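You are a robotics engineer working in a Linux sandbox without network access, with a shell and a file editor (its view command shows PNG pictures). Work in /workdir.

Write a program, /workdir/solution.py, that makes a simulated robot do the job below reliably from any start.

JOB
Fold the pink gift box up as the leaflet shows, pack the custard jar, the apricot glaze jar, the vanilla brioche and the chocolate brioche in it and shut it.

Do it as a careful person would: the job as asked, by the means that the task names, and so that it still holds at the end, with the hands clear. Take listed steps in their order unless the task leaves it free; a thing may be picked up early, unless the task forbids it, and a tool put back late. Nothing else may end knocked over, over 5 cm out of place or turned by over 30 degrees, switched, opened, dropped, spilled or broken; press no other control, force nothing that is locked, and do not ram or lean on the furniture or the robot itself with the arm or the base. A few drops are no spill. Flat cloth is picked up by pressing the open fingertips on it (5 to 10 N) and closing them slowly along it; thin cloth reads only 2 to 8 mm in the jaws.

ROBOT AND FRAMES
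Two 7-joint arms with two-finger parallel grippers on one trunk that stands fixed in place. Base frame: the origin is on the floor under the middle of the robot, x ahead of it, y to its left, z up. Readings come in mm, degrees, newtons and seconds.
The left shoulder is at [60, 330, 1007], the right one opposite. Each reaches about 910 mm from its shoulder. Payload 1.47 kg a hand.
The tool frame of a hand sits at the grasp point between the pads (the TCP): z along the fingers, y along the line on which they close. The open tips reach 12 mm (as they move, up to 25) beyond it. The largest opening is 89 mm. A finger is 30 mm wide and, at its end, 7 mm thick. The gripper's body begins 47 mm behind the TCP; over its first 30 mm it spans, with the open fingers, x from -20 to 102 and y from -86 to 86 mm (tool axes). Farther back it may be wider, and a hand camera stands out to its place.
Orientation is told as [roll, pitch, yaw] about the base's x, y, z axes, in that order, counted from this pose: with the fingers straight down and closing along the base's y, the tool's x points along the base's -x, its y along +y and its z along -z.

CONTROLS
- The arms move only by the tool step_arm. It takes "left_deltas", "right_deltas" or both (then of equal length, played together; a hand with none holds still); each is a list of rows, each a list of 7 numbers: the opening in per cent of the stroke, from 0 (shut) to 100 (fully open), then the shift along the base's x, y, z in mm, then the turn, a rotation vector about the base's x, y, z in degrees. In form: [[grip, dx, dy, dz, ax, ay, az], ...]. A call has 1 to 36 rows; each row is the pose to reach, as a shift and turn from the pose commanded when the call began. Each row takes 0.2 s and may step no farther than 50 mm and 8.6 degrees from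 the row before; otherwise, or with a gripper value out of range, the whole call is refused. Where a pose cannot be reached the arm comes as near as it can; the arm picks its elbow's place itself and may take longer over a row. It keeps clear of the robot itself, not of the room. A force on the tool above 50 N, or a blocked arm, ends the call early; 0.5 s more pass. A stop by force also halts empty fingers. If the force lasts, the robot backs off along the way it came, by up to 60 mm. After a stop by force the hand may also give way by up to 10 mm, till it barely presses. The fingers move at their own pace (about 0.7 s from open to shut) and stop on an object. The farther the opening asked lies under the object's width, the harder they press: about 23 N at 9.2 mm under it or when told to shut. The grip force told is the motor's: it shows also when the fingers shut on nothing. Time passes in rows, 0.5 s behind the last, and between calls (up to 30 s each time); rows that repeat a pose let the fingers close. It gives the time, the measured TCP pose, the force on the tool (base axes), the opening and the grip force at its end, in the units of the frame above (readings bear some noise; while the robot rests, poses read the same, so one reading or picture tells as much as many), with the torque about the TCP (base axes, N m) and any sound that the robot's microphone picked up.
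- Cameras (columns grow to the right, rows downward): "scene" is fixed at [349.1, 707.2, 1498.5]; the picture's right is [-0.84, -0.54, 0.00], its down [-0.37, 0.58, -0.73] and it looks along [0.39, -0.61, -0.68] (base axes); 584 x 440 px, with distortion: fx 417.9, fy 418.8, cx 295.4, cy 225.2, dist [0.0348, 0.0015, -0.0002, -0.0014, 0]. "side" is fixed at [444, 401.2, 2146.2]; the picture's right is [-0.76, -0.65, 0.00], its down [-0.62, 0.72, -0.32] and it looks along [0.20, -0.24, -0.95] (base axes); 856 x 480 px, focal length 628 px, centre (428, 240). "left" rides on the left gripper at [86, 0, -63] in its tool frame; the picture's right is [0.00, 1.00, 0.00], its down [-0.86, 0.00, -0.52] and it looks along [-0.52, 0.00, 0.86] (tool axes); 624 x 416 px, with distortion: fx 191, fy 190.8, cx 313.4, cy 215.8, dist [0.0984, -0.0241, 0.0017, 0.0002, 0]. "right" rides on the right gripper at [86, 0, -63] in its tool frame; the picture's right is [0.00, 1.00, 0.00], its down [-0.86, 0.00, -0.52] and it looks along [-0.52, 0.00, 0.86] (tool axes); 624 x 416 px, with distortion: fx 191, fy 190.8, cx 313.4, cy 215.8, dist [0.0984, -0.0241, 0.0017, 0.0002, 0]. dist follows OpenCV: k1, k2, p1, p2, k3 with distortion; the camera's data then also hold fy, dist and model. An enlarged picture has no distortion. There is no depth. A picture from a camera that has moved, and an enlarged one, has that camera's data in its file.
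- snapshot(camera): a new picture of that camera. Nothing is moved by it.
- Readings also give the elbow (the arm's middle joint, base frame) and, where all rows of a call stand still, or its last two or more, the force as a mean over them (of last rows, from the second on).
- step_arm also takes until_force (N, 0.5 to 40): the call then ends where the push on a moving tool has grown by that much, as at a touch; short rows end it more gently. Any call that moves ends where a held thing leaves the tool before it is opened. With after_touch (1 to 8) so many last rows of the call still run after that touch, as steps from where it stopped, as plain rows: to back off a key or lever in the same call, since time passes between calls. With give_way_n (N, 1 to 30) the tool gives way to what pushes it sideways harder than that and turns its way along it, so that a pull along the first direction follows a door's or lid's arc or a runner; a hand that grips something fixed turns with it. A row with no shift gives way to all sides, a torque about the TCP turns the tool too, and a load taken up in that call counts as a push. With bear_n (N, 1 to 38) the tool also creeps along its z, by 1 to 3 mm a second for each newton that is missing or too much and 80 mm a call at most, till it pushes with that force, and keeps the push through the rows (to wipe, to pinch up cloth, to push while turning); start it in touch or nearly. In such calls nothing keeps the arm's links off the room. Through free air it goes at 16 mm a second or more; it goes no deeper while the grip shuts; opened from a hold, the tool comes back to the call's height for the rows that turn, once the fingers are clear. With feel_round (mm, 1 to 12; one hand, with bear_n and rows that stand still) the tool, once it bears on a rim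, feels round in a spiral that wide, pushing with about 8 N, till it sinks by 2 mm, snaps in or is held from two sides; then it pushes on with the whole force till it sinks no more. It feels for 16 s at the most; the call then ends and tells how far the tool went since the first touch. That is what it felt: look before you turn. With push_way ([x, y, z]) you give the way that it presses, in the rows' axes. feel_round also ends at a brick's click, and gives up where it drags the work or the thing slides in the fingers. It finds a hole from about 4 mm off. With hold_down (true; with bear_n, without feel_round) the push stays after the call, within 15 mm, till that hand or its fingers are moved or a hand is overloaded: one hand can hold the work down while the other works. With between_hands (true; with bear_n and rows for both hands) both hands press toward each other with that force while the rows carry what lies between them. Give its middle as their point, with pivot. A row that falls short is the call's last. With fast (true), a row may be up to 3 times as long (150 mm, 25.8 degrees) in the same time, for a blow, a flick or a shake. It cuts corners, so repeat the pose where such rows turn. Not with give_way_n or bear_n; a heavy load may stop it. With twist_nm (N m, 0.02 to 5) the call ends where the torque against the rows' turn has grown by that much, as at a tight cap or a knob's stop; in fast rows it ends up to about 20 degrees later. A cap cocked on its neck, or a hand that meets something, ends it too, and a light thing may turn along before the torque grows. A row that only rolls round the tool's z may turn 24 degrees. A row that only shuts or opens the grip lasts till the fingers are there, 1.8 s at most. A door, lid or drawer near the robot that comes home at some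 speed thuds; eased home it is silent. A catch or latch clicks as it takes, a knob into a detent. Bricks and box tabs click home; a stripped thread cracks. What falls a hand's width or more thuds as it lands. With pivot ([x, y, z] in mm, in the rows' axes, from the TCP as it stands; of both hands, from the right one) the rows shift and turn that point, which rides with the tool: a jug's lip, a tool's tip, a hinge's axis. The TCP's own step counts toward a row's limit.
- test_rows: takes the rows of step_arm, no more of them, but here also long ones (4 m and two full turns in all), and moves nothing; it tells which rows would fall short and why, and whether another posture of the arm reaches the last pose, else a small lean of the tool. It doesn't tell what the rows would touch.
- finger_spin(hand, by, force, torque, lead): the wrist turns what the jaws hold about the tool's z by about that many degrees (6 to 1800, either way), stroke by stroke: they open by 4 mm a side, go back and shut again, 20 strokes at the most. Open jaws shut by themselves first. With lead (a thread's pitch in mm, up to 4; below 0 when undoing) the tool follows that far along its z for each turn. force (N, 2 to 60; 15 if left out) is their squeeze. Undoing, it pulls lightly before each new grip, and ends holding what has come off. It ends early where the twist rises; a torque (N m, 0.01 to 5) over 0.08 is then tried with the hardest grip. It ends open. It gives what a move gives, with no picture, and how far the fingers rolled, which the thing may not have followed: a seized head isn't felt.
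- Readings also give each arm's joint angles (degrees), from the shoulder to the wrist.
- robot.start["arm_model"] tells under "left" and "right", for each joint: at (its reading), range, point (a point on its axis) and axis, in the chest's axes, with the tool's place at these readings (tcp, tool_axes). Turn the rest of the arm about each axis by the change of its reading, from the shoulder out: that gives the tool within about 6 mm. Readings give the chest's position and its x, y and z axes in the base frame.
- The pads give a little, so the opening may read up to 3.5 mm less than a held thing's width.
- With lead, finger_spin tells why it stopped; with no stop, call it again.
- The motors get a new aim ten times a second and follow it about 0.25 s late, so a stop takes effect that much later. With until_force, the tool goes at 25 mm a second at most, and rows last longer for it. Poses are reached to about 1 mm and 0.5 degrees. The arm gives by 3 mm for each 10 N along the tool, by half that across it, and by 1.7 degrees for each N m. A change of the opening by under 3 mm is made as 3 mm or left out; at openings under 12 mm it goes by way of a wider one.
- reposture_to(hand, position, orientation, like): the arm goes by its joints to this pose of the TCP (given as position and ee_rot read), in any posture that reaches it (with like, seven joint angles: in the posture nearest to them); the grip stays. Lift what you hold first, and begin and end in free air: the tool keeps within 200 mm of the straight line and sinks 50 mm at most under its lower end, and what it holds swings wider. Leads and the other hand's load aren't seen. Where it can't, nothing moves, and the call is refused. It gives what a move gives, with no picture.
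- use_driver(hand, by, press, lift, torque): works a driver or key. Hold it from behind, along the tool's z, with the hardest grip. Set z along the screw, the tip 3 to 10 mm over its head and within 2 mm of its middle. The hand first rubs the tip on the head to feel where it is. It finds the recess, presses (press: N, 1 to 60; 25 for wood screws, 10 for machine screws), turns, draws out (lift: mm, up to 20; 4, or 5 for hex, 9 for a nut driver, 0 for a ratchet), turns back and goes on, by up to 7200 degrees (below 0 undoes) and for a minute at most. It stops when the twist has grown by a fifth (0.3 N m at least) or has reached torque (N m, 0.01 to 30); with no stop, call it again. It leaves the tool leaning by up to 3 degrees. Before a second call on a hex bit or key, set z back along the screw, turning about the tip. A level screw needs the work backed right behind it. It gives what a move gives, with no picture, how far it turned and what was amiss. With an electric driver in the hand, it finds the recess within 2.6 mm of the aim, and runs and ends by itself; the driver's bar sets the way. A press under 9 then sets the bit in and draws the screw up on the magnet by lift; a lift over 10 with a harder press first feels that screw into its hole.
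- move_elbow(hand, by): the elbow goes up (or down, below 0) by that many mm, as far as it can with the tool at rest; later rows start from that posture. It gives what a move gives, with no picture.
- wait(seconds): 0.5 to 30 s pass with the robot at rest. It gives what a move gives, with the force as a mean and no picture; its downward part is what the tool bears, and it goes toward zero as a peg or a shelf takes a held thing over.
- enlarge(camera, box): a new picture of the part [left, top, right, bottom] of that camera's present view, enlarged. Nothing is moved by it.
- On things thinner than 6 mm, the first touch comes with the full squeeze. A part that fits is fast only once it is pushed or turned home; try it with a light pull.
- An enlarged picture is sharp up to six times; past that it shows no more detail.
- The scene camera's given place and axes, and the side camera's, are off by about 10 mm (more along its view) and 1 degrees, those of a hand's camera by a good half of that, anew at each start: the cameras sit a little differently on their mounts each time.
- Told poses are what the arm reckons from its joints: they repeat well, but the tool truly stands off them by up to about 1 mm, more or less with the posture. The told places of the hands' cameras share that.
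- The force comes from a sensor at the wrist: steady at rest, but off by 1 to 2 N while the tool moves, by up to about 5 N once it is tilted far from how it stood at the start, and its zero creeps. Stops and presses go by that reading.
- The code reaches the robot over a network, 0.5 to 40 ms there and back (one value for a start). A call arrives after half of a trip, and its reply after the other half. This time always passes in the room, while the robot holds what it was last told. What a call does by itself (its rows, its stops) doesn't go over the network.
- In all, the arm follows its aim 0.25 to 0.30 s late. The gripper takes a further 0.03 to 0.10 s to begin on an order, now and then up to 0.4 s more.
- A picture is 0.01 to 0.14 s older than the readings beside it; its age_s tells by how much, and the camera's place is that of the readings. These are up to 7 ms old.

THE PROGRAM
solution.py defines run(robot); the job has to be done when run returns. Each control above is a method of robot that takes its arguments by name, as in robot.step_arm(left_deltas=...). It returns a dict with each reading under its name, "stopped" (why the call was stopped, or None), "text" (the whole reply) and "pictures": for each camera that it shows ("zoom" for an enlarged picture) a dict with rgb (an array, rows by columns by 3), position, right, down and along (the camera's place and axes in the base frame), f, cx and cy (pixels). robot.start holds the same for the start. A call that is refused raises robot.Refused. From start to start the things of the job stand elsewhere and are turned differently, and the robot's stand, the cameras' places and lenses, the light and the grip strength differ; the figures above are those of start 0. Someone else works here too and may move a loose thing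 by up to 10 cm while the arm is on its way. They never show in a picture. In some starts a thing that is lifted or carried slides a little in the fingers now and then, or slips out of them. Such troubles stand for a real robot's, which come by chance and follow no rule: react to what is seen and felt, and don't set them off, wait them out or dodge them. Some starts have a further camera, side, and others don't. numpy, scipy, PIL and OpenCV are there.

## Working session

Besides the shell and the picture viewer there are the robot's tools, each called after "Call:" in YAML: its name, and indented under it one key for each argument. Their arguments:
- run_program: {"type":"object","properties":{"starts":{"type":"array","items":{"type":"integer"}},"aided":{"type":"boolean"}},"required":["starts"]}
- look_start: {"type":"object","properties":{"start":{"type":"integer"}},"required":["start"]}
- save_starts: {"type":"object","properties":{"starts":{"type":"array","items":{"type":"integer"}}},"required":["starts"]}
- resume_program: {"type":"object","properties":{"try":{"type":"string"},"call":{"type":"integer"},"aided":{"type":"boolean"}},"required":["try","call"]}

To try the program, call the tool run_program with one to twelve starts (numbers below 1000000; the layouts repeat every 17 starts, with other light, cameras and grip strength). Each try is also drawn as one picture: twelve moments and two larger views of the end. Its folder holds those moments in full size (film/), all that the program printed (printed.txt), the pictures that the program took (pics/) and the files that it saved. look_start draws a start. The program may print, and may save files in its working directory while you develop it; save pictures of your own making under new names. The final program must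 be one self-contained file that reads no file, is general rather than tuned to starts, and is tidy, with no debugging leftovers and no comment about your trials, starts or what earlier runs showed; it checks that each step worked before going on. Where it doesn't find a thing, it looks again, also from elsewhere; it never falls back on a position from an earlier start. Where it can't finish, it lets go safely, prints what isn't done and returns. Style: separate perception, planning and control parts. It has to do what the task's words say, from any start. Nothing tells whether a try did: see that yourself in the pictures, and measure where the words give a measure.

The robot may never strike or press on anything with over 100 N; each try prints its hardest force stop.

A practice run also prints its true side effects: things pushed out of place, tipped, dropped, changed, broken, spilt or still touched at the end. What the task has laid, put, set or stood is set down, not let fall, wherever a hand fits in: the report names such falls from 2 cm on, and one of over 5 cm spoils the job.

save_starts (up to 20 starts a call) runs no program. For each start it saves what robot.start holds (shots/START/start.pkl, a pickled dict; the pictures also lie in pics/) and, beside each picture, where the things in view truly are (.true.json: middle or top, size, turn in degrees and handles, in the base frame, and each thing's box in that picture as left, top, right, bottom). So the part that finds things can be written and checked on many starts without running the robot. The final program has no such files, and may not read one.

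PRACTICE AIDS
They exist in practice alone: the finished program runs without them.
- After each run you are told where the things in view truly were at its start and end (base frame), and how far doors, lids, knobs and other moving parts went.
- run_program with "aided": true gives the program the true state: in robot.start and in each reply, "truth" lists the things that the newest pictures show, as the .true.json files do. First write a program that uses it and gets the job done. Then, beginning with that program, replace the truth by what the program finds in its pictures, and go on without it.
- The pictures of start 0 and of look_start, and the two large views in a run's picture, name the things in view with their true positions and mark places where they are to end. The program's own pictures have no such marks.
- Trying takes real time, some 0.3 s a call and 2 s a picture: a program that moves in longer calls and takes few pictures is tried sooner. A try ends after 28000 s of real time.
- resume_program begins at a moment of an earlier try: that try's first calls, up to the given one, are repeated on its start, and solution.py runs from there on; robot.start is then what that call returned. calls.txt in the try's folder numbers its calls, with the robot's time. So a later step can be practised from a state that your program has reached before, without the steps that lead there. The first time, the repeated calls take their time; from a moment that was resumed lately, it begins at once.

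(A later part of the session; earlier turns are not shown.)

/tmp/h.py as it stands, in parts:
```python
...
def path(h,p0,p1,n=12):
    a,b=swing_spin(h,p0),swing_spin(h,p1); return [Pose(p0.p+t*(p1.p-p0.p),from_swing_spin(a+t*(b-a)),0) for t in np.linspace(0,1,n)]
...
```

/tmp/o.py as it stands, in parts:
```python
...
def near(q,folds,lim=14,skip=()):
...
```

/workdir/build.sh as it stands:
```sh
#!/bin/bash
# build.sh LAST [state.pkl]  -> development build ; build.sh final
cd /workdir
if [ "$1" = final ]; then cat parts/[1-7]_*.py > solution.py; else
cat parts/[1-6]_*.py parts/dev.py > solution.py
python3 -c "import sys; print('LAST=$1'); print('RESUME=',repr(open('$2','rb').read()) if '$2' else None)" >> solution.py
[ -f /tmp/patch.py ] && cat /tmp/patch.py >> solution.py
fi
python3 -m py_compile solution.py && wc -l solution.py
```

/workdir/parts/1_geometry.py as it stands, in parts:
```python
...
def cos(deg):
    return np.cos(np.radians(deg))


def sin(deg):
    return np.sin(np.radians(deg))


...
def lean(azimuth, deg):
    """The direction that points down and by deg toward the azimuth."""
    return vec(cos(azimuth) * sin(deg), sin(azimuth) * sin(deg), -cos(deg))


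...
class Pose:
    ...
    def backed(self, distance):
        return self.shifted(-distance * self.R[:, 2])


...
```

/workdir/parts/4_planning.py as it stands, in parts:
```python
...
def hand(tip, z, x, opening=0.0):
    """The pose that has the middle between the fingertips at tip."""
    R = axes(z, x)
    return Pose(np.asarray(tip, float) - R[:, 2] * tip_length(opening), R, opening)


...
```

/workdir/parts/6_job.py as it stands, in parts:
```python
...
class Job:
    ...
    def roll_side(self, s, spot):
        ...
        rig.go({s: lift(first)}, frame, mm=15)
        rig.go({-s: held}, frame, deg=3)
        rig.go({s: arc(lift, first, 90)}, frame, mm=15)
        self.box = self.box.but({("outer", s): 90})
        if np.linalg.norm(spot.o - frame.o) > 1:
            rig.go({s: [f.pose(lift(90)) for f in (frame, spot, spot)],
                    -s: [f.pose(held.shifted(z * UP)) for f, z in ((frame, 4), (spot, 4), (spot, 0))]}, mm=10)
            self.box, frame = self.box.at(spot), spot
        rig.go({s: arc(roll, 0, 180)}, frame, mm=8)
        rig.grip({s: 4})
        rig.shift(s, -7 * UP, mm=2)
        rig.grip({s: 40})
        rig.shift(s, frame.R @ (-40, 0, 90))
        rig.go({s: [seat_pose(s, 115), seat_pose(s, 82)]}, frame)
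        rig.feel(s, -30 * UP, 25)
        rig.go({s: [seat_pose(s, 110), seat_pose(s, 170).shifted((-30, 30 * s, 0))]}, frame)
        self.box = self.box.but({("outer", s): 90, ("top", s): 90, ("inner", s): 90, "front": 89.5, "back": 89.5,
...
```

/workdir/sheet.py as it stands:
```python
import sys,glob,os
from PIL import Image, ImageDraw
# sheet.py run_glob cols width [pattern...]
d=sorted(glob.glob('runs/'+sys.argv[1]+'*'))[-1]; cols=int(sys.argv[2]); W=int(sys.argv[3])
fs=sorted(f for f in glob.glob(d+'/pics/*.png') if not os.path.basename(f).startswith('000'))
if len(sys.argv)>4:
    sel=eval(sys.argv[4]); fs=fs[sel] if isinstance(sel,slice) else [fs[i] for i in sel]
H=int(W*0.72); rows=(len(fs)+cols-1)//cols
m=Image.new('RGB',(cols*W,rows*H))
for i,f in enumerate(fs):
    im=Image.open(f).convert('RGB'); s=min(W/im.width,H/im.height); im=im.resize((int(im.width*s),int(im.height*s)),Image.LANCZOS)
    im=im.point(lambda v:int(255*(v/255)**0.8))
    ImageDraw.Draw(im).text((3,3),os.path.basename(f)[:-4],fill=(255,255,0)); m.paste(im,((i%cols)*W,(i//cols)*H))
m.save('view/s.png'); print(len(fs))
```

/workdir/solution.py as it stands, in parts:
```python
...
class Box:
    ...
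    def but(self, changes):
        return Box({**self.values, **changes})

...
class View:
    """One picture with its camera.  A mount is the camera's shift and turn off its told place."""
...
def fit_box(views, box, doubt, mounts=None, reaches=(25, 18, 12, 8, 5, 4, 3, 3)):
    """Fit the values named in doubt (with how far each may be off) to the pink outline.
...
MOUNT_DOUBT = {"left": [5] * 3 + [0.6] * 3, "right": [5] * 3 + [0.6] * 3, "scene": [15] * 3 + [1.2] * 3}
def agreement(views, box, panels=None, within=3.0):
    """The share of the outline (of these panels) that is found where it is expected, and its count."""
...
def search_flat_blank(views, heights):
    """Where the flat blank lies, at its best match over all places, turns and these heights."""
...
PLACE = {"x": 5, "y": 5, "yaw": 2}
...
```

Call:
run_program:
  starts: [13,7,0]
  aided: true

```text
start 13: the program ran to its end; ended at 276 s after 121 calls; force stops 0; side effects: giftbox front is still touched; picture: runs/062_start13/film.png
truly, at the start (base frame, mm): pink gift box middle [526.0, 304.0, 741.0], turned -103.0 degrees; custard jar middle [689.0, -92.0, 774.0], turned 33.0 degrees; pink gift box inside top [530.0, 303.0, 743.0], turned -103.0 degrees; apricot glaze jar middle [565.0, -65.0, 774.0], turned 33.0 degrees; vanilla brioche middle [613.0, -141.0, 774.0], turned -147.0 degrees; chocolate brioche middle [640.0, -16.0, 774.0], turned -147.0 degrees; pink gift box front wall middle [429.0, 326.0, 741.0], turned to 0.0 degrees (shut 90.0, open 0.0); pink gift box right front ear middle [402.0, 200.0, 741.0], turned to -0.0 degrees (shut 90.0, open 0.0); pink gift box right outer wall middle [495.0, 168.0, 741.0], turned to 0.0 degrees (shut 90.0, open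 0.0); small serving board middle [627.0, -79.0, 746.0], turned 33.0 degrees; pink gift box left front ear middle [459.0, 451.0, 741.0], turned to -0.0 degrees (shut 90.0, open 0.0); pink gift box right wall top middle [487.0, 130.0, 741.0], turned to 0.0 degrees (shut 90.0, open 0.0); pink gift box right inner wall middle [478.0, 93.0, 741.0], turned to 0.0 degrees (shut 90.0, open 0.0); pink gift box left outer wall middle [557.0, 439.0, 741.0], turned to 0.0 degrees (shut 90.0, open 0.0); pink gift box back wall middle [623.0, 282.0, 741.0], turned to -0.0 degrees (shut 90.0, open 0.0); pink gift box right back ear middle [593.0, 157.0, 741.0], turned to 0.0 degrees (shut 90.0, open 0.0)
truly, at the end (base frame, mm): pink gift box middle [537.0, 371.0, 742.0], turned -90.0 degrees; custard jar middle [689.0, -92.0, 774.0], turned 33.0 degrees; pink gift box inside top [541.0, 371.0, 743.0], turned -90.0 degrees; apricot glaze jar middle [565.0, -65.0, 774.0], turned 33.0 degrees; vanilla brioche middle [613.0, -141.0, 774.0], turned -147.0 degrees; chocolate brioche middle [640.0, -16.0, 774.0], turned -147.0 degrees; pink gift box front wall middle [473.0, 371.0, 777.0], turned to 90.4 degrees (shut 90.0, open 0.0); pink gift box right front ear middle [472.0, 242.0, 776.0], turned to -0.6 degrees (shut 90.0, open 0.0); pink gift box left lid wing middle [633.0, 489.0, 872.0], turned to 8.6 degrees (shut 90.0, open 0.0); pink gift box right outer wall middle [536.0, 232.0, 742.0], turned to 0.1 degrees (shut 90.0, open 0.0); pink gift box left back ear middle [611.0, 499.0, 774.0], turned to -1.1 degrees (shut 90.0, open 0.0); pink gift box right wall top middle [536.0, 193.0, 742.0], turned to 0.0 degrees (shut 90.0, open 0.0); pink gift box back wall middle [610.0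, 371.0, 776.0], turned to 74.1 degrees (shut 90.0, open 0.0); pink gift box right back ear middle [610.0, 242.0, 774.0], turned to -1.1 degrees (shut 90.0, open 0.0); pink gift box right inner wall middle [536.0, 155.0, 742.0], turned to -0.0 degrees (shut 90.0, open 0.0); pink gift box left wall top middle [537.0, 549.0, 742.0], turned to -0.2 degrees (shut 90.0, open 0.0)
truly, parts that move: pink gift box front wall turns from 90 (shut) to 0 (open) degrees: 0 at the start, -4.6 to 134.5 on the way, 90.4 at the end; pink gift box right front ear turns from 90 (shut) to 0 (open) degrees: -0 at the start, -0.6 to 1.8 on the way, -0.6 at the end; pink gift box right outer wall turns from 90 (shut) to 0 (open) degrees: 0 at the start, 0 to 0.6 on the way, 0.1 at the end; pink gift box left front ear turns from 90 (shut) to 0 (open) degrees: -0 at the start, -0.6 to -0 on the way, -0.6 at the end; pink gift box right wall top turns from 90 (shut) to 0 (open) degrees: 0 at the start, 0 to 0.1 on the way, 0 at the end; pink gift box right inner wall turns from 90 (shut) to 0 (open) degrees: 0 at the start, 0 to 0 on the way, -0 at the end; pink gift box left outer wall turns from 90 (shut) to 0 (open) degrees: 0 at the start, 0 to 0.6 on the way, 0.1 at the end; pink gift box back wall turns from 90 (shut) to 0 (open) degrees: -0 at the start, -0.9 to 137.8 on the way, 74.1 at the end
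  see #27 box 526.2,303.5,-12.7 ag0.97/663 err(0.2,-0.5,0.3)
survey #27 box 526.2,303.5,-12.7 ag0.97/663 err(0.2,-0.5,0.3)
   z 739.8 edge 363.5 yaw 0.1 [630. -86.] [('l', [3.4, 2.4, 4.8, -0.2, -0.5, 0.5]), ('r', [2.4, 6.3, 3.4, -0.4, 0.4, -0.4]), ('s', [-11.1, -11.2, 14.5, 0.6, -0.9, 0.3])]
== 1 done: finding the blank and the board resume 26 t=39
  see #31 box 526.0,303.9,-12.8 ag0.86/296 err(-0.0,-0.1,0.2)
  see #40 box 449.6,239.8,-1.3 ag0.99/694 err(0.6,-1.2,-0.3)
  see #44 box 449.5,240.6,-1.4 ag0.93/331 err(0.5,-0.4,-0.4)
  see #52 box 437.3,228.0,0.4 ag0.99/696 err(1.3,-1.0,0.4)
  see #77 box 436.2,227.5,-0.0 ag0.98/574 err(0.2,-0.5,-0.0) back=79 lid=0/1 Lbe=-1/-1 Lw=8/9 Rbe=-1/-1
== 2 done: folding the back wall resume 76 t=158
  see #81 box 435.8,227.2,-0.1 ag0.94/285 err(-0.2,-0.8,-0.1)
  see #89 box 438.9,229.0,0.0 ag0.98/575 err(0.9,-0.0,0.0)
  see #109 box 444.8,227.2,3.1 ag0.97/533 err(0.8,-0.8,0.1) front=81/80 back=78 lid=0/1
== 3 done: folding the front wall resume 108 t=249
  see #121 box 537.7,370.3,-0.1 ag0.97/296 err(0.7,-0.7,-0.1) back=75/75 lid=1/1 Lfe=1/-1 Lbe=1
   #122 step left hand out of reach, approached as far as the arm can: row 18 (row 18: the arm is stretched; short by 11.0 mm and 6.0 degrees)
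TROUBLE folding the left ears the left arm cannot follow its path line [1424, 1219]

start 7: the program ran to its end; ended at 33 s after 22 calls; force stops 0; side effects: none; picture: runs/062_start7/film.png
truly, at the start (base frame, mm): pink gift box middle [467.0, 119.0, 741.0], turned -60.0 degrees; custard jar middle [463.0, -233.0, 774.0], turned 173.0 degrees; pink gift box inside top [470.0, 121.0, 743.0], turned -60.0 degrees; apricot glaze jar middle [541.0, -333.0, 774.0], turned 173.0 degrees; vanilla brioche middle [552.0, -244.0, 774.0], turned -7.0 degrees; chocolate brioche middle [452.0, -323.0, 774.0], turned -7.0 degrees; small serving board middle [502.0, -283.0, 746.0], turned 173.0 degrees; pink gift box front wall middle [381.0, 70.0, 741.0], turned to 0.0 degrees (shut 90.0, open 0.0); pink gift box right front ear middle [446.0, -42.0, 741.0], turned to -0.0 degrees (shut 90.0, open 0.0); pink gift box right outer wall middle [536.0, -2.0, 741.0], turned to 0.0 degrees (shut 90.0, open 0.0); pink gift box right wall top middle [555.0, -35.0, 741.0], turned to 0.0 degrees (shut 90.0, open 0.0); pink gift box right back ear middle [616.0, 56.0, 741.0], turned to 0.0 degrees (shut 90.0, open 0.0); pink gift box back wall middle [553.0, 168.0, 741.0], turned to -0.0 degrees (shut 90.0, open 0.0); pink gift box right inner wall middle [574.0, -69.0, 741.0], turned to 0.0 degrees (shut 90.0, open 0.0); pink gift box left front ear middle [318.0, 182.0, 741.0], turned to -0.0 degrees (shut 90.0, open 0.0); pink gift box left outer wall middle [398.0, 240.0, 741.0], turned to 0.0 degrees (shut 90.0, open 0.0)
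truly, at the end (base frame, mm): pink gift box middle [467.0, 119.0, 741.0], turned -60.0 degrees; custard jar middle [463.0, -233.0, 774.0], turned 173.0 degrees; pink gift box inside top [470.0, 121.0, 743.0], turned -60.0 degrees; apricot glaze jar middle [541.0, -333.0, 774.0], turned 173.0 degrees; vanilla brioche middle [552.0, -244.0, 774.0], turned -7.0 degrees; chocolate brioche middle [452.0, -323.0, 774.0], turned -7.0 degrees; pink gift box left outer wall middle [398.0, 240.0, 742.0], turned to 0.0 degrees (shut 90.0, open 0.0); pink gift box back wall middle [553.0, 168.0, 741.0], turned to -0.0 degrees (shut 90.0, open 0.0); pink gift box front wall middle [381.0, 70.0, 742.0], turned to 0.0 degrees (shut 90.0, open 0.0); pink gift box left back ear middle [488.0, 280.0, 742.0], turned to 0.0 degrees (shut 90.0, open 0.0); pink gift box left front ear middle [318.0, 182.0, 742.0], turned to 0.0 degrees (shut 90.0, open 0.0); pink gift box left wall top middle [379.0, 273.0, 742.0], turned to -0.0 degrees (shut 90.0, open 0.0); pink gift box left inner wall middle [360.0, 307.0, 742.0], turned to -0.0 degrees (shut 90.0, open 0.0); pink gift box right outer wall middle [536.0, -2.0, 741.0], turned to -0.0 degrees (shut 90.0, open 0.0); pink gift box right back ear middle [616.0, 56.0, 742.0], turned to 0.0 degrees (shut 90.0, open 0.0); pink gift box right front ear middle [446.0, -42.0, 742.0], turned to -0.0 degrees (shut 90.0, open 0.0)
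truly, parts that move: pink gift box front wall turns from 90 (shut) to 0 (open) degrees: 0 at the start, 0 to 0 on the way, 0 at the end; pink gift box right front ear turns from 90 (shut) to 0 (open) degrees: -0 at the start, -0 to -0 on the way, -0 at the end; pink gift box right outer wall turns from 90 (shut) to 0 (open) degrees: 0 at the start, 0 to 0 on the way, -0 at the end; pink gift box right wall top turns from 90 (shut) to 0 (open) degrees: 0 at the start, 0 to 0 on the way, 0 at the end; pink gift box right back ear turns from 90 (shut) to 0 (open) degrees: 0 at the start, 0 to 0 on the way, 0 at the end; pink gift box back wall turns from 90 (shut) to 0 (open) degrees: -0 at the start, -0 to -0 on the way, -0 at the end; pink gift box right inner wall turns from 90 (shut) to 0 (open) degrees: 0 at the start, 0 to 0 on the way, 0 at the end; pink gift box left front ear turns from 90 (shut) to 0 (open) degrees: -0 at the start, -0 to -0 on the way, 0 at the end
   #5 step right hand out of reach, approached as far as the arm can: row 10 (row 10: joint 2, 7 at its end ; short by 5.0 mm and 3.0 degrees)
TROUBLE finding the blank and the board the flat blank is not found line [1297, 1232]

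start 0: the program ran to its end; ended at 458 s after 192 calls; force stops 0; side effects: none; picture: runs/062_start0/film.png
truly, at the start (base frame, mm): pink gift box middle [562.0, 131.0, 741.0], turned -84.0 degrees; custard jar middle [673.0, -223.0, 774.0], turned -175.0 degrees; pink gift box inside top [566.0, 132.0, 743.0], turned -84.0 degrees; apricot glaze jar middle [771.0, -304.0, 774.0], turned -175.0 degrees; vanilla brioche middle [762.0, -215.0, 774.0], turned 5.0 degrees; chocolate brioche middle [681.0, -313.0, 774.0], turned 5.0 degrees; pink gift box front wall middle [463.0, 121.0, 741.0], turned to 0.0 degrees (shut 90.0, open 0.0); pink gift box right front ear middle [477.0, -7.0, 741.0], turned to 0.0 degrees (shut 90.0, open 0.0); pink gift box left front ear middle [451.0, 249.0, 741.0], turned to -0.0 degrees (shut 90.0, open 0.0); pink gift box right outer wall middle [576.0, -7.0, 741.0], turned to 0.0 degrees (shut 90.0, open 0.0); pink gift box left outer wall middle [548.0, 270.0, 741.0], turned to 0.0 degrees (shut 90.0, open 0.0); pink gift box right wall top middle [580.0, -46.0, 741.0], turned to 0.0 degrees (shut 90.0, open 0.0); pink gift box back wall middle [661.0, 141.0, 741.0], turned to -0.0 degrees (shut 90.0, open 0.0); pink gift box left wall top middle [544.0, 308.0, 741.0], turned to 0.0 degrees (shut 90.0, open 0.0); pink gift box right inner wall middle [584.0, -84.0, 741.0], turned to 0.0 degrees (shut 90.0, open 0.0); pink gift box right back ear middle [673.0, 13.0, 741.0], turned to 0.0 degrees (shut 90.0, open 0.0)
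truly, at the end (base frame, mm): pink gift box middle [580.0, 151.0, 741.0], turned -90.0 degrees; custard jar middle [673.0, -223.0, 774.0], turned -175.0 degrees; pink gift box inside top [584.0, 151.0, 743.0], turned -90.0 degrees; apricot glaze jar middle [771.0, -304.0, 774.0], turned -175.0 degrees; vanilla brioche middle [762.0, -215.0, 774.0], turned 5.0 degrees; chocolate brioche middle [681.0, -313.0, 774.0], turned 5.0 degrees; pink gift box left lid wing middle [669.0, 250.0, 877.0], turned to 76.4 degrees (shut 90.0, open 0.0); pink gift box left inner wall middle [580.0, 283.0, 835.0], turned to 12.0 degrees (shut 90.0, open 0.0); pink gift box tuck flap middle [731.0, 151.0, 952.0], turned to -0.0 degrees (shut 90.0, open 0.0); pink gift box left wall top middle [580.0, 299.0, 800.0], turned to 52.9 degrees (shut 90.0, open 0.0); pink gift box lid middle [693.0, 151.0, 866.0], turned to -4.9 degrees (shut 90.0, open 0.0); pink gift box left front ear middle [537.0, 254.0, 781.0], turned to 83.6 degrees (shut 90.0, open 0.0); pink gift box right front ear middle [537.0, 48.0, 781.0], turned to 83.3 degrees (shut 90.0, open 0.0); pink gift box left back ear middle [628.0, 254.0, 783.0], turned to 84.0 degrees (shut 90.0, open 0.0); pink gift box left outer wall middle [580.0, 277.0, 769.0], turned to 50.6 degrees (shut 90.0, open 0.0); pink gift box front wall middle [509.0, 151.0, 776.0], turned to 77.9 degrees (shut 90.0, open 0.0)
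truly, parts that move: pink gift box front wall turns from 90 (shut) to 0 (open) degrees: 0 at the start, -4.8 to 130.7 on the way, 77.9 at the end; pink gift box right front ear turns from 90 (shut) to 0 (open) degrees: 0 at the start, 0 to 141.1 on the way, 83.3 at the end; pink gift box left front ear turns from 90 (shut) to 0 (open) degrees: -0 at the start, -0 to 141.9 on the way, 83.6 at the end; pink gift box right outer wall turns from 90 (shut) to 0 (open) degrees: 0 at the start, 0 to 13.8 on the way, 0.2 at the end; pink gift box left outer wall turns from 90 (shut) to 0 (open) degrees: 0 at the start, 0 to 90.2 on the way, 50.6 at the end; pink gift box right wall top turns from 90 (shut) to 0 (open) degrees: 0 at the start, 0 to 0.4 on the way, 0.4 at the end; pink gift box back wall turns from 90 (shut) to 0 (open) degrees: -0 at the start, -1 to 137.9 on the way, 71 at the end; pink gift box left wall top turns from 90 (shut) to 0 (open) degrees: 0 at the start, -10.7 to 91.3 on the way, 52.9 at the end
  see #25 box 562.9,130.9,5.8 ag0.98/732 err(0.9,-0.1,-0.2)
survey #25 box 562.9,130.9,5.8 ag0.98/732 err(0.9,-0.1,-0.2)
   z 739.8 edge 462.8 yaw 0.1 [ 726. -274.] [('l', [-4.8, 0.8, 3.6, -0.4, -0.2, 0.7]), ('r', [1.1, -1.5, 1.6, 0.4, 0.5, 0.1]), ('s', [-4.4, 16.8, 7.5, -0.1, -0.0, 0.4])]
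== 1 done: finding the blank and the board resume 24 t=35
  see #29 box 563.0,130.9,5.8 ag0.92/335 err(1.0,-0.1,-0.2)
  see #38 box 545.2,121.6,1.2 ag0.98/729 err(1.2,-0.4,0.2)
  see #63 box 544.4,120.2,0.7 ag0.98/644 err(0.4,-0.8,-0.3) back=79 lid=0/1 Lbe=-1/-1 Lw=9/8 Rbe=-1/-1
== 2 done: folding the back wall resume 62 t=133
  see #83 box 557.1,118.2,6.0 ag0.97/560 err(1.1,-0.8,0.0) front=79/77 back=77 lid=1/1
== 3 done: folding the front wall resume 82 t=206
  see #96 box 582.5,149.8,0.2 ag1.00/420 err(1.5,-1.2,0.2) back=75/74 lid=-0/1 Lfe=-0/0 Lbe=-1
  see #115 box 582.1,148.9,-0.0 ag0.96/630 err(1.1,-1.1,-0.0) front=78/78 back=73 lid=-0/1 Lfe=84/84 Lbe=82/84
== 4 done: folding the left ears resume 114 t=283
  see #129 box 581.9,149.9,-0.0 ag0.97/332 err(0.9,-1.1,-0.0) back=72/72 lid=0/1 Rfe=-2/0 Rbe=-3
  see #149 box 583.3,151.2,0.2 ag0.95/674 err(1.3,-0.8,0.2) front=78/78 back=71 lid=-1/0 Rfe=82/83 Rbe=81/83
== 5 done: folding the right ears resume 148 t=368
  see #184 box 583.3,151.2,0.2 ag0.34/641 err(3.3,0.2,0.2) lid=-1/-5 (Lfe=90/84) (Lbe=90/84) (Lw=9/76) Lo=90/51 Lt=90/53 (Li=90/12) (Rfe=90/83)
  see #188 box 583.3,151.2,0.2 ag0.40/728 err(3.3,0.2,0.2) (front=90/78) lid=-1/-5 (Lfe=90/84) (Lw=9/76) Lo=90 Lt=90/53 (Li=90/12) (Rfe=90/83) (Rbe=90/83)
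  see #193 box 583.3,151.2,0.2 ag0.30/694 err(3.3,0.2,0.2) (front=90/78) lid=-1/-5 (Lfe=90/84) (Lbe=90/84) (Lw=9/76) Lo=90/51 Lt=90/53 (Li=90/12) (Rfe=90/83)
TROUBLE folding the left wall the box does not show as it should line [1499, 1489]
```

```bash
cd /workdir; cp parts/6_job.py /tmp/6.bak
sed -i 's/rig.go({s: arc(roll, 0, 180)}, frame, mm=8)/[rig.go({s: arc(roll, a, a+30)}, frame, mm=8) for a in range(0,180,30)]/' parts/6_job.py
cat > /tmp/patch.py <<'E'
FILM=(4,26,(0,120,70),170,["front","back",("wing",1),("outer",1),("top",1),("inner",1)])
E
./build.sh 6 runs/062_start0/state5.pkl; cp /tmp/6.bak parts/6_job.py; ls runs/062_start7/pics; python3 sheet.py 062_start7 4 400
```

```text
1756 solution.py
000_left.json
000_left.png
000_right.json
000_right.png
000_scene.json
000_scene.png
000_side.json
000_side.png
001_scene.json
001_scene.png
002_left.json
002_left.png
003_right.json
003_right.png
009_left.json
009_left.png
010_right.json
010_right.png
014_left.json
014_left.png
015_right.json
015_right.png
019_left.json
019_left.png
020_right.json
020_right.png
021_zoom.json
021_zoom.png
10
```

Call:
resume_program:
  try: "062_start0"
  call: 148
  aided: true

```text
start 0: the program ran to its end; ended at 446 s after 84 calls; force stops 0; side effects: none; picture: runs/063_start0/film.png
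truly, at the start (base frame, mm): pink gift box middle [562.0, 131.0, 741.0], turned -84.0 degrees; custard jar middle [673.0, -223.0, 774.0], turned -175.0 degrees; pink gift box inside top [566.0, 132.0, 743.0], turned -84.0 degrees; apricot glaze jar middle [771.0, -304.0, 774.0], turned -175.0 degrees; vanilla brioche middle [762.0, -215.0, 774.0], turned 5.0 degrees; chocolate brioche middle [681.0, -313.0, 774.0], turned 5.0 degrees; pink gift box front wall middle [463.0, 121.0, 741.0], turned to 0.0 degrees (shut 90.0, open 0.0); pink gift box right front ear middle [477.0, -7.0, 741.0], turned to 0.0 degrees (shut 90.0, open 0.0); pink gift box left front ear middle [451.0, 249.0, 741.0], turned to -0.0 degrees (shut 90.0, open 0.0); pink gift box right outer wall middle [576.0, -7.0, 741.0], turned to 0.0 degrees (shut 90.0, open 0.0); pink gift box left outer wall middle [548.0, 270.0, 741.0], turned to 0.0 degrees (shut 90.0, open 0.0); pink gift box right wall top middle [580.0, -46.0, 741.0], turned to 0.0 degrees (shut 90.0, open 0.0); pink gift box back wall middle [661.0, 141.0, 741.0], turned to -0.0 degrees (shut 90.0, open 0.0); pink gift box left wall top middle [544.0, 308.0, 741.0], turned to 0.0 degrees (shut 90.0, open 0.0); pink gift box right inner wall middle [584.0, -84.0, 741.0], turned to 0.0 degrees (shut 90.0, open 0.0); pink gift box right back ear middle [673.0, 13.0, 741.0], turned to 0.0 degrees (shut 90.0, open 0.0)
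truly, at the end (base frame, mm): pink gift box middle [584.0, 151.0, 741.0], turned -90.0 degrees; custard jar middle [673.0, -223.0, 774.0], turned -175.0 degrees; pink gift box inside top [588.0, 151.0, 743.0], turned -90.0 degrees; apricot glaze jar middle [771.0, -304.0, 774.0], turned -175.0 degrees; vanilla brioche middle [762.0, -215.0, 774.0], turned 5.0 degrees; chocolate brioche middle [681.0, -313.0, 774.0], turned 5.0 degrees; pink gift box left lid wing middle [670.0, 270.0, 874.0], turned to 6.5 degrees (shut 90.0, open 0.0); pink gift box left inner wall middle [584.0, 266.0, 817.0], turned to 65.7 degrees (shut 90.0, open 0.0); pink gift box tuck flap middle [691.0, 152.0, 965.0], turned to -0.0 degrees (shut 90.0, open 0.0); pink gift box right lid wing middle [673.0, 33.0, 873.0], turned to 0.0 degrees (shut 90.0, open 0.0); pink gift box left wall top middle [584.0, 299.0, 801.0], turned to 40.3 degrees (shut 90.0, open 0.0); pink gift box right front ear middle [541.0, 48.0, 781.0], turned to 83.3 degrees (shut 90.0, open 0.0); pink gift box left front ear middle [541.0, 254.0, 781.0], turned to 83.6 degrees (shut 90.0, open 0.0); pink gift box lid middle [673.0, 151.0, 873.0], turned to -0.3 degrees (shut 90.0, open 0.0); pink gift box left outer wall middle [584.0, 277.0, 769.0], turned to 51.4 degrees (shut 90.0, open 0.0); pink gift box left back ear middle [626.0, 254.0, 780.0], turned to 84.0 degrees (shut 90.0, open 0.0)
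truly, parts that move: pink gift box front wall turns from 90 (shut) to 0 (open) degrees: 0 at the start, -4.8 to 130.7 on the way, 77.9 at the end; pink gift box right front ear turns from 90 (shut) to 0 (open) degrees: 0 at the start, 0 to 141.1 on the way, 83.3 at the end; pink gift box left front ear turns from 90 (shut) to 0 (open) degrees: -0 at the start, -0 to 141.9 on the way, 83.6 at the end; pink gift box right outer wall turns from 90 (shut) to 0 (open) degrees: 0 at the start, 0 to 14 on the way, 0.3 at the end; pink gift box left outer wall turns from 90 (shut) to 0 (open) degrees: 0 at the start, 0 to 90.4 on the way, 51.4 at the end; pink gift box right wall top turns from 90 (shut) to 0 (open) degrees: 0 at the start, 0 to 0.1 on the way, 0.1 at the end; pink gift box back wall turns from 90 (shut) to 0 (open) degrees: -0 at the start, -1 to 137.9 on the way, 79.4 at the end; pink gift box left wall top turns from 90 (shut) to 0 (open) degrees: 0 at the start, -10.9 to 72.1 on the way, 40.3 at the end
   f4 step L1446 front=78 back=69 Lw=8 Lo=0 Lt=0 [-1  1  6] [0 0 0] 88 44 831.2 861.2
   f5 step L1447 front=92 Lw=8 Lo=0 Lt=0 [-3  0 11] [0 0 0] 50 44 822.4 861.2
   f6 step L1448 front=89 Lw=8 Lo=-0 Lt=0 [-1  0  3] [0 0 0] 56 44 824.1 861.1
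   f7 step L1449 Lw=8 Lo=0 Lt=0 [-1  0  4] [0 0 0] 56 44 824.1 797.5
   f8 step L1450 Lw=8 Lo=0 Lt=0 [-1  0  4] [0 0 0] 56 3 824.1 797.6
   f9 step L1452 front=89 back=88 Lw=8 [0 0 0] [0 0 0] 57 3 881.0 797.6
   f10 step L1453 front=89 back=88 Lw=8 [0 0 0] [-1 -1  4] 57 3 881.1 797.5
   f11 step L1466 front=89 back=88 Lw=8 [0 0 0] [0 0 4] 0 3 931.8 797.2
   f12 step L1468 front=89 back=88 Lt=0 Li=0 [0 0 0] [0 0 1] 0 3 821.6 796.8
   f13 step L1469 front=89 Lo=0 Lt=0 Li=0 [0 0 0] [0 1 1] 0 3 788.7 796.8
   f14 step L1470 front=89 back=88 Lo=16 Lt=8 Li=7 [ 0  0 -1] [-2 -1  5] 0 3 788.5 796.9
   f15 step L1471 Lw=11 Lo=79 Lt=-11 Li=-13 [ 0 10  1] [-1 -8  7] 0 7 869.5 797.1
   f16 step L1477 front=90 Lo=80 Lt=-11 Li=-12 [ 0 12  2] [  0 -10   6] 58 9 845.0 796.4
   f17 step L1477 Lw=6 Lo=90 Lt=42 Li=13 [0 2 2] [ 0 -2  2] 58 3 839.9 795.0
   f18 step L1477 Lw=6 Lo=90 Lt=65 Li=19 [0 2 4] [ 0 -2  2] 56 3 834.5 794.8
   f19 step L1477 front=89 Lo=90 Lt=71 Li=47 [0 0 3] [0 0 0] 51 3 821.4 794.5
   f20 step L1477 front=89 Lo=90 Lt=72 Li=77 [0 0 3] [0 0 0] 41 3 805.4 794.4
   f21 step L1477 front=89 Lo=90 Lt=69 Li=109 [-1 -1  6] [ 0 -1  0] 20 3 798.2 794.4
   f22 step L1478 front=89 Lo=90 Lt=67 Li=113 [0 2 6] [0 0 0] 17 3 798.2 794.4
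   f23 step L1479 front=89 Lo=90 Lt=66 Li=113 [-4  3 18] [0 0 0] 18 3 798.1 794.4
   f24 step L1480 front=89 Lo=89 Lt=60 Li=103 [ 0 -2  0] [0 2 0] 40 3 798.1 794.4
   f25 step L1481 front=89 back=83 Lt=40 Li=66 [0 0 0] [0 0 0] 40 3 879.5 794.5
  see #85 box 589.5,153.6,-1.3 ag0.73/656 err(5.5,2.6,-1.3) lid=-13/-0 (Lfe=90/84) (Lbe=90/84) Lo=55/51 Lt=62/40 (Li=90/66) (Rfe=90/83)
TROUBLE folding the left wall the left wall is not locked line [1499, 1490]
```

View /workdir/view/s.png

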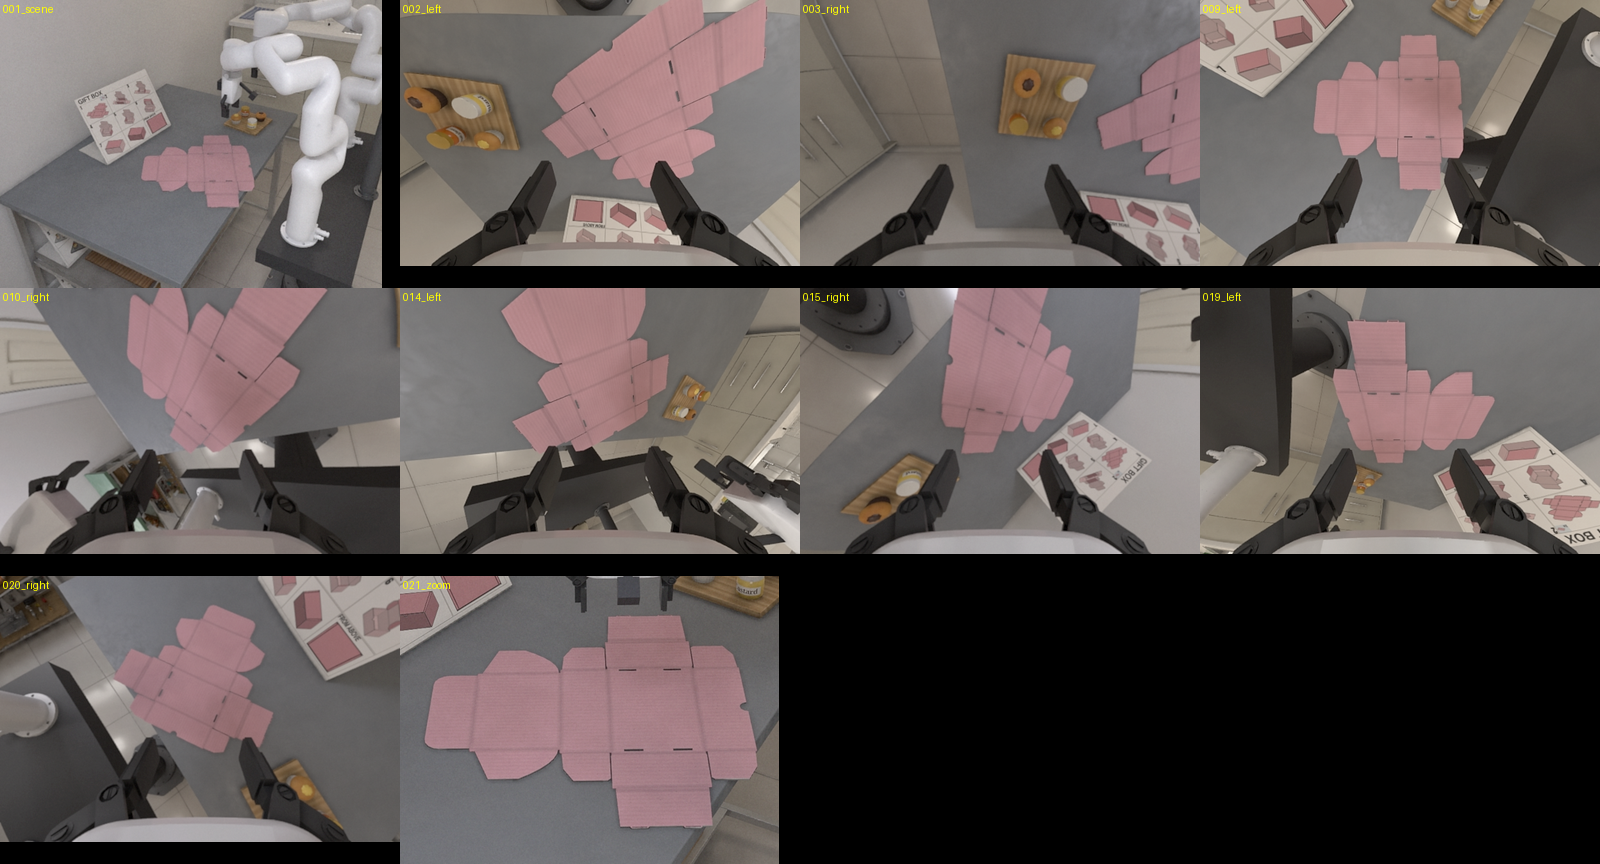

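```bash
cd /workdir; cat /tmp/o.py; cat > /tmp/ld.py <<'E'
exec(open('/workdir/solution.py').read())
import glob,json,os
from PIL import Image
def load(run,pat):
    out=[]
    for f in sorted(glob.glob(f'/workdir/runs/{run}/pics/{pat}.png')):
        d=json.load(open(f[:-4]+'.json')); d['rgb']=np.array(Image.open(f).convert('RGB')); n=os.path.basename(f)[4:-4]
        out.append((os.path.basename(f)[:-4],n,d))
    return out
E
cat > /tmp/a.py <<'E'
exec(open('/tmp/ld.py').read())
P=[p for p in load('062_start7','*') if not p[0].startswith('000')]
print(P[0][2].keys())
mounts={c:np.zeros(6) for c in MOUNT_DOUBT}
V=[View('scene' if n=='zoom' else n,d) for _,n,d in P]
unknown={"x": 50, "y": 50, "z": 50, "yaw": 10}
box=search_flat_blank(V[:3], np.arange(620, 861, 30)); print(box.values)
box=fit_box(V[:3], box, unknown, mounts, (40, 30, 25, 18, 12, 8, 5, 4)); print(box.values,mounts)
box=fit_box(V[1:], box, unknown, mounts); print(box.values)
box=fit_box(V[1:], box.but({"z":739.8}), PLACE, mounts); print(box.values,mounts)
for p,v in zip(P[1:],V[1:]): print(p[0],agreement([v],box))
E
python3 /tmp/a.py
```

```text
import sys,glob,numpy as np
G={}; exec(open('/workdir/src/exp_lib.py').read(),G); src=open('/workdir/src/geo.py').read(); exec(src[src.index('def poly_dist'):src.index('def panel_dist')]+src[src.index('def slab'):src.index('ID=')],G)
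exec(''.join(open(f).read() for f in sorted(glob.glob('/workdir/parts/[1-4]_*.py'))))
def short(k): return k if isinstance(k,str) else NAME[k[1]][0].upper()+"".join(w[0] for w in k[0].split())
def near(q,folds,lim=14,skip=()):
    out=[]
    for part,P in G['hand_parts'](q.w).items():
        X=P@q.R.T+q.p
        for n,(R,t) in panel_frames(folds).items():
            L=(X-t)@R; d=(np.hypot(G['poly_dist'](PANELS[n][3],L[:,:2]),L[:,2]-1.5)-1.5).min()
            if d<lim and not (part[0]=='f' and short(n) in skip): out.append(f"{part}/{short(n)}:{d:.0f}")
    return " ".join(out)
dict_keys(['position', 'right', 'down', 'along', 'f', 'cx', 'cy', 'fy', 'dist', 'model', 'age_s', 'rgb'])
{'x': np.float64(462.0), 'y': np.float64(106.0), 'z': np.int64(740), 'yaw': 28}
{'x': np.float64(466.6704777522854), 'y': np.float64(117.62526690123178), 'z': np.float64(734.7542784747801), 'yaw': np.float64(29.601114610778744)} {'left': array([-1.80369008,  0.62309442,  1.77532366, -0.36367614, -0.33453763,
       -0.00500713]), 'right': array([ 2.63088264, -0.92444241, -2.14933027,  0.36507616,  0.44126525,
       -0.11010445]), 'scene': array([ 0.99087913, -4.13875785,  8.25915539, -0.7167063 , -0.44622267,
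        0.48328259])}
{'x': np.float64(467.0782598692807), 'y': np.float64(119.28340917329975), 'z': np.float64(740.414813825675), 'yaw': np.float64(29.492723269052068)}
{'x': np.float64(467.2414529286088), 'y': np.float64(119.14349929191691), 'z': 739.8, 'yaw': np.float64(29.59503016082496)} {'left': array([-0.57494918,  1.85517232, -1.97629482, -0.63573392, -0.30683903,
        0.08282233]), 'right': array([ 1.26813213, -1.35320271, -5.04011028, -0.17726443,  0.27967369,
        0.03500914]), 'scene': array([-0.91358783, -9.87082595,  3.55893559, -0.75549975, -0.44510704,
        0.48896554])}
002_left (np.float64(0.9872340425531915), 235)
003_right (np.float64(0.5714285714285714), 119)
009_left (np.float64(0.9529411764705882), 255)
010_right (np.float64(0.9827586206896551), 232)
014_left (np.float64(0.9629629629629629), 189)
015_right (np.float64(0.9861751152073732), 217)
019_left (np.float64(0.9779411764705882), 272)
020_right (np.float64(0.9846153846153847), 260)
021_zoom (np.float64(0.9750889679715302), 281)
```

```bash
cd /workdir; cat > /tmp/a.py <<'E'
exec(open('/tmp/o.py').read())
for L in (52,40,30,25,20,15,10):
    q=hand((-28,-5,-8+4.7+7),lean(25,L),(-sin(25),cos(25),0))
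    for lam in range(0,-70,-2):
        s=near(q,{"back":135,"lid":lam},0.5,skip=("bottom",))
        if not [x for x in s.split() if 'bottom' not in x]: break
    print(L,lam,near(q,{"back":135,"lid":lam},6,skip=("bottom",)), np.round(q.backed(247).p))
E
python3 /tmp/a.py
```

```text
52 0 body/front:4 [-222.  -95.  171.]
40 -6 link/lid:3 [-186.  -79.  212.]
30 -16 link/lid:2 body/lid:5 [-151.  -62.  239.]
25 -22 link/lid:2 body/lid:5 [-132.  -53.  250.]
20 -28 link/lid:2 body/lid:3 [-112.  -44.  259.]
15 -34 link/lid:1 body/lid:1 [-92. -35. 266.]
10 -44 link/lid:4 body/lid:1 [-71. -25. 271.]
```

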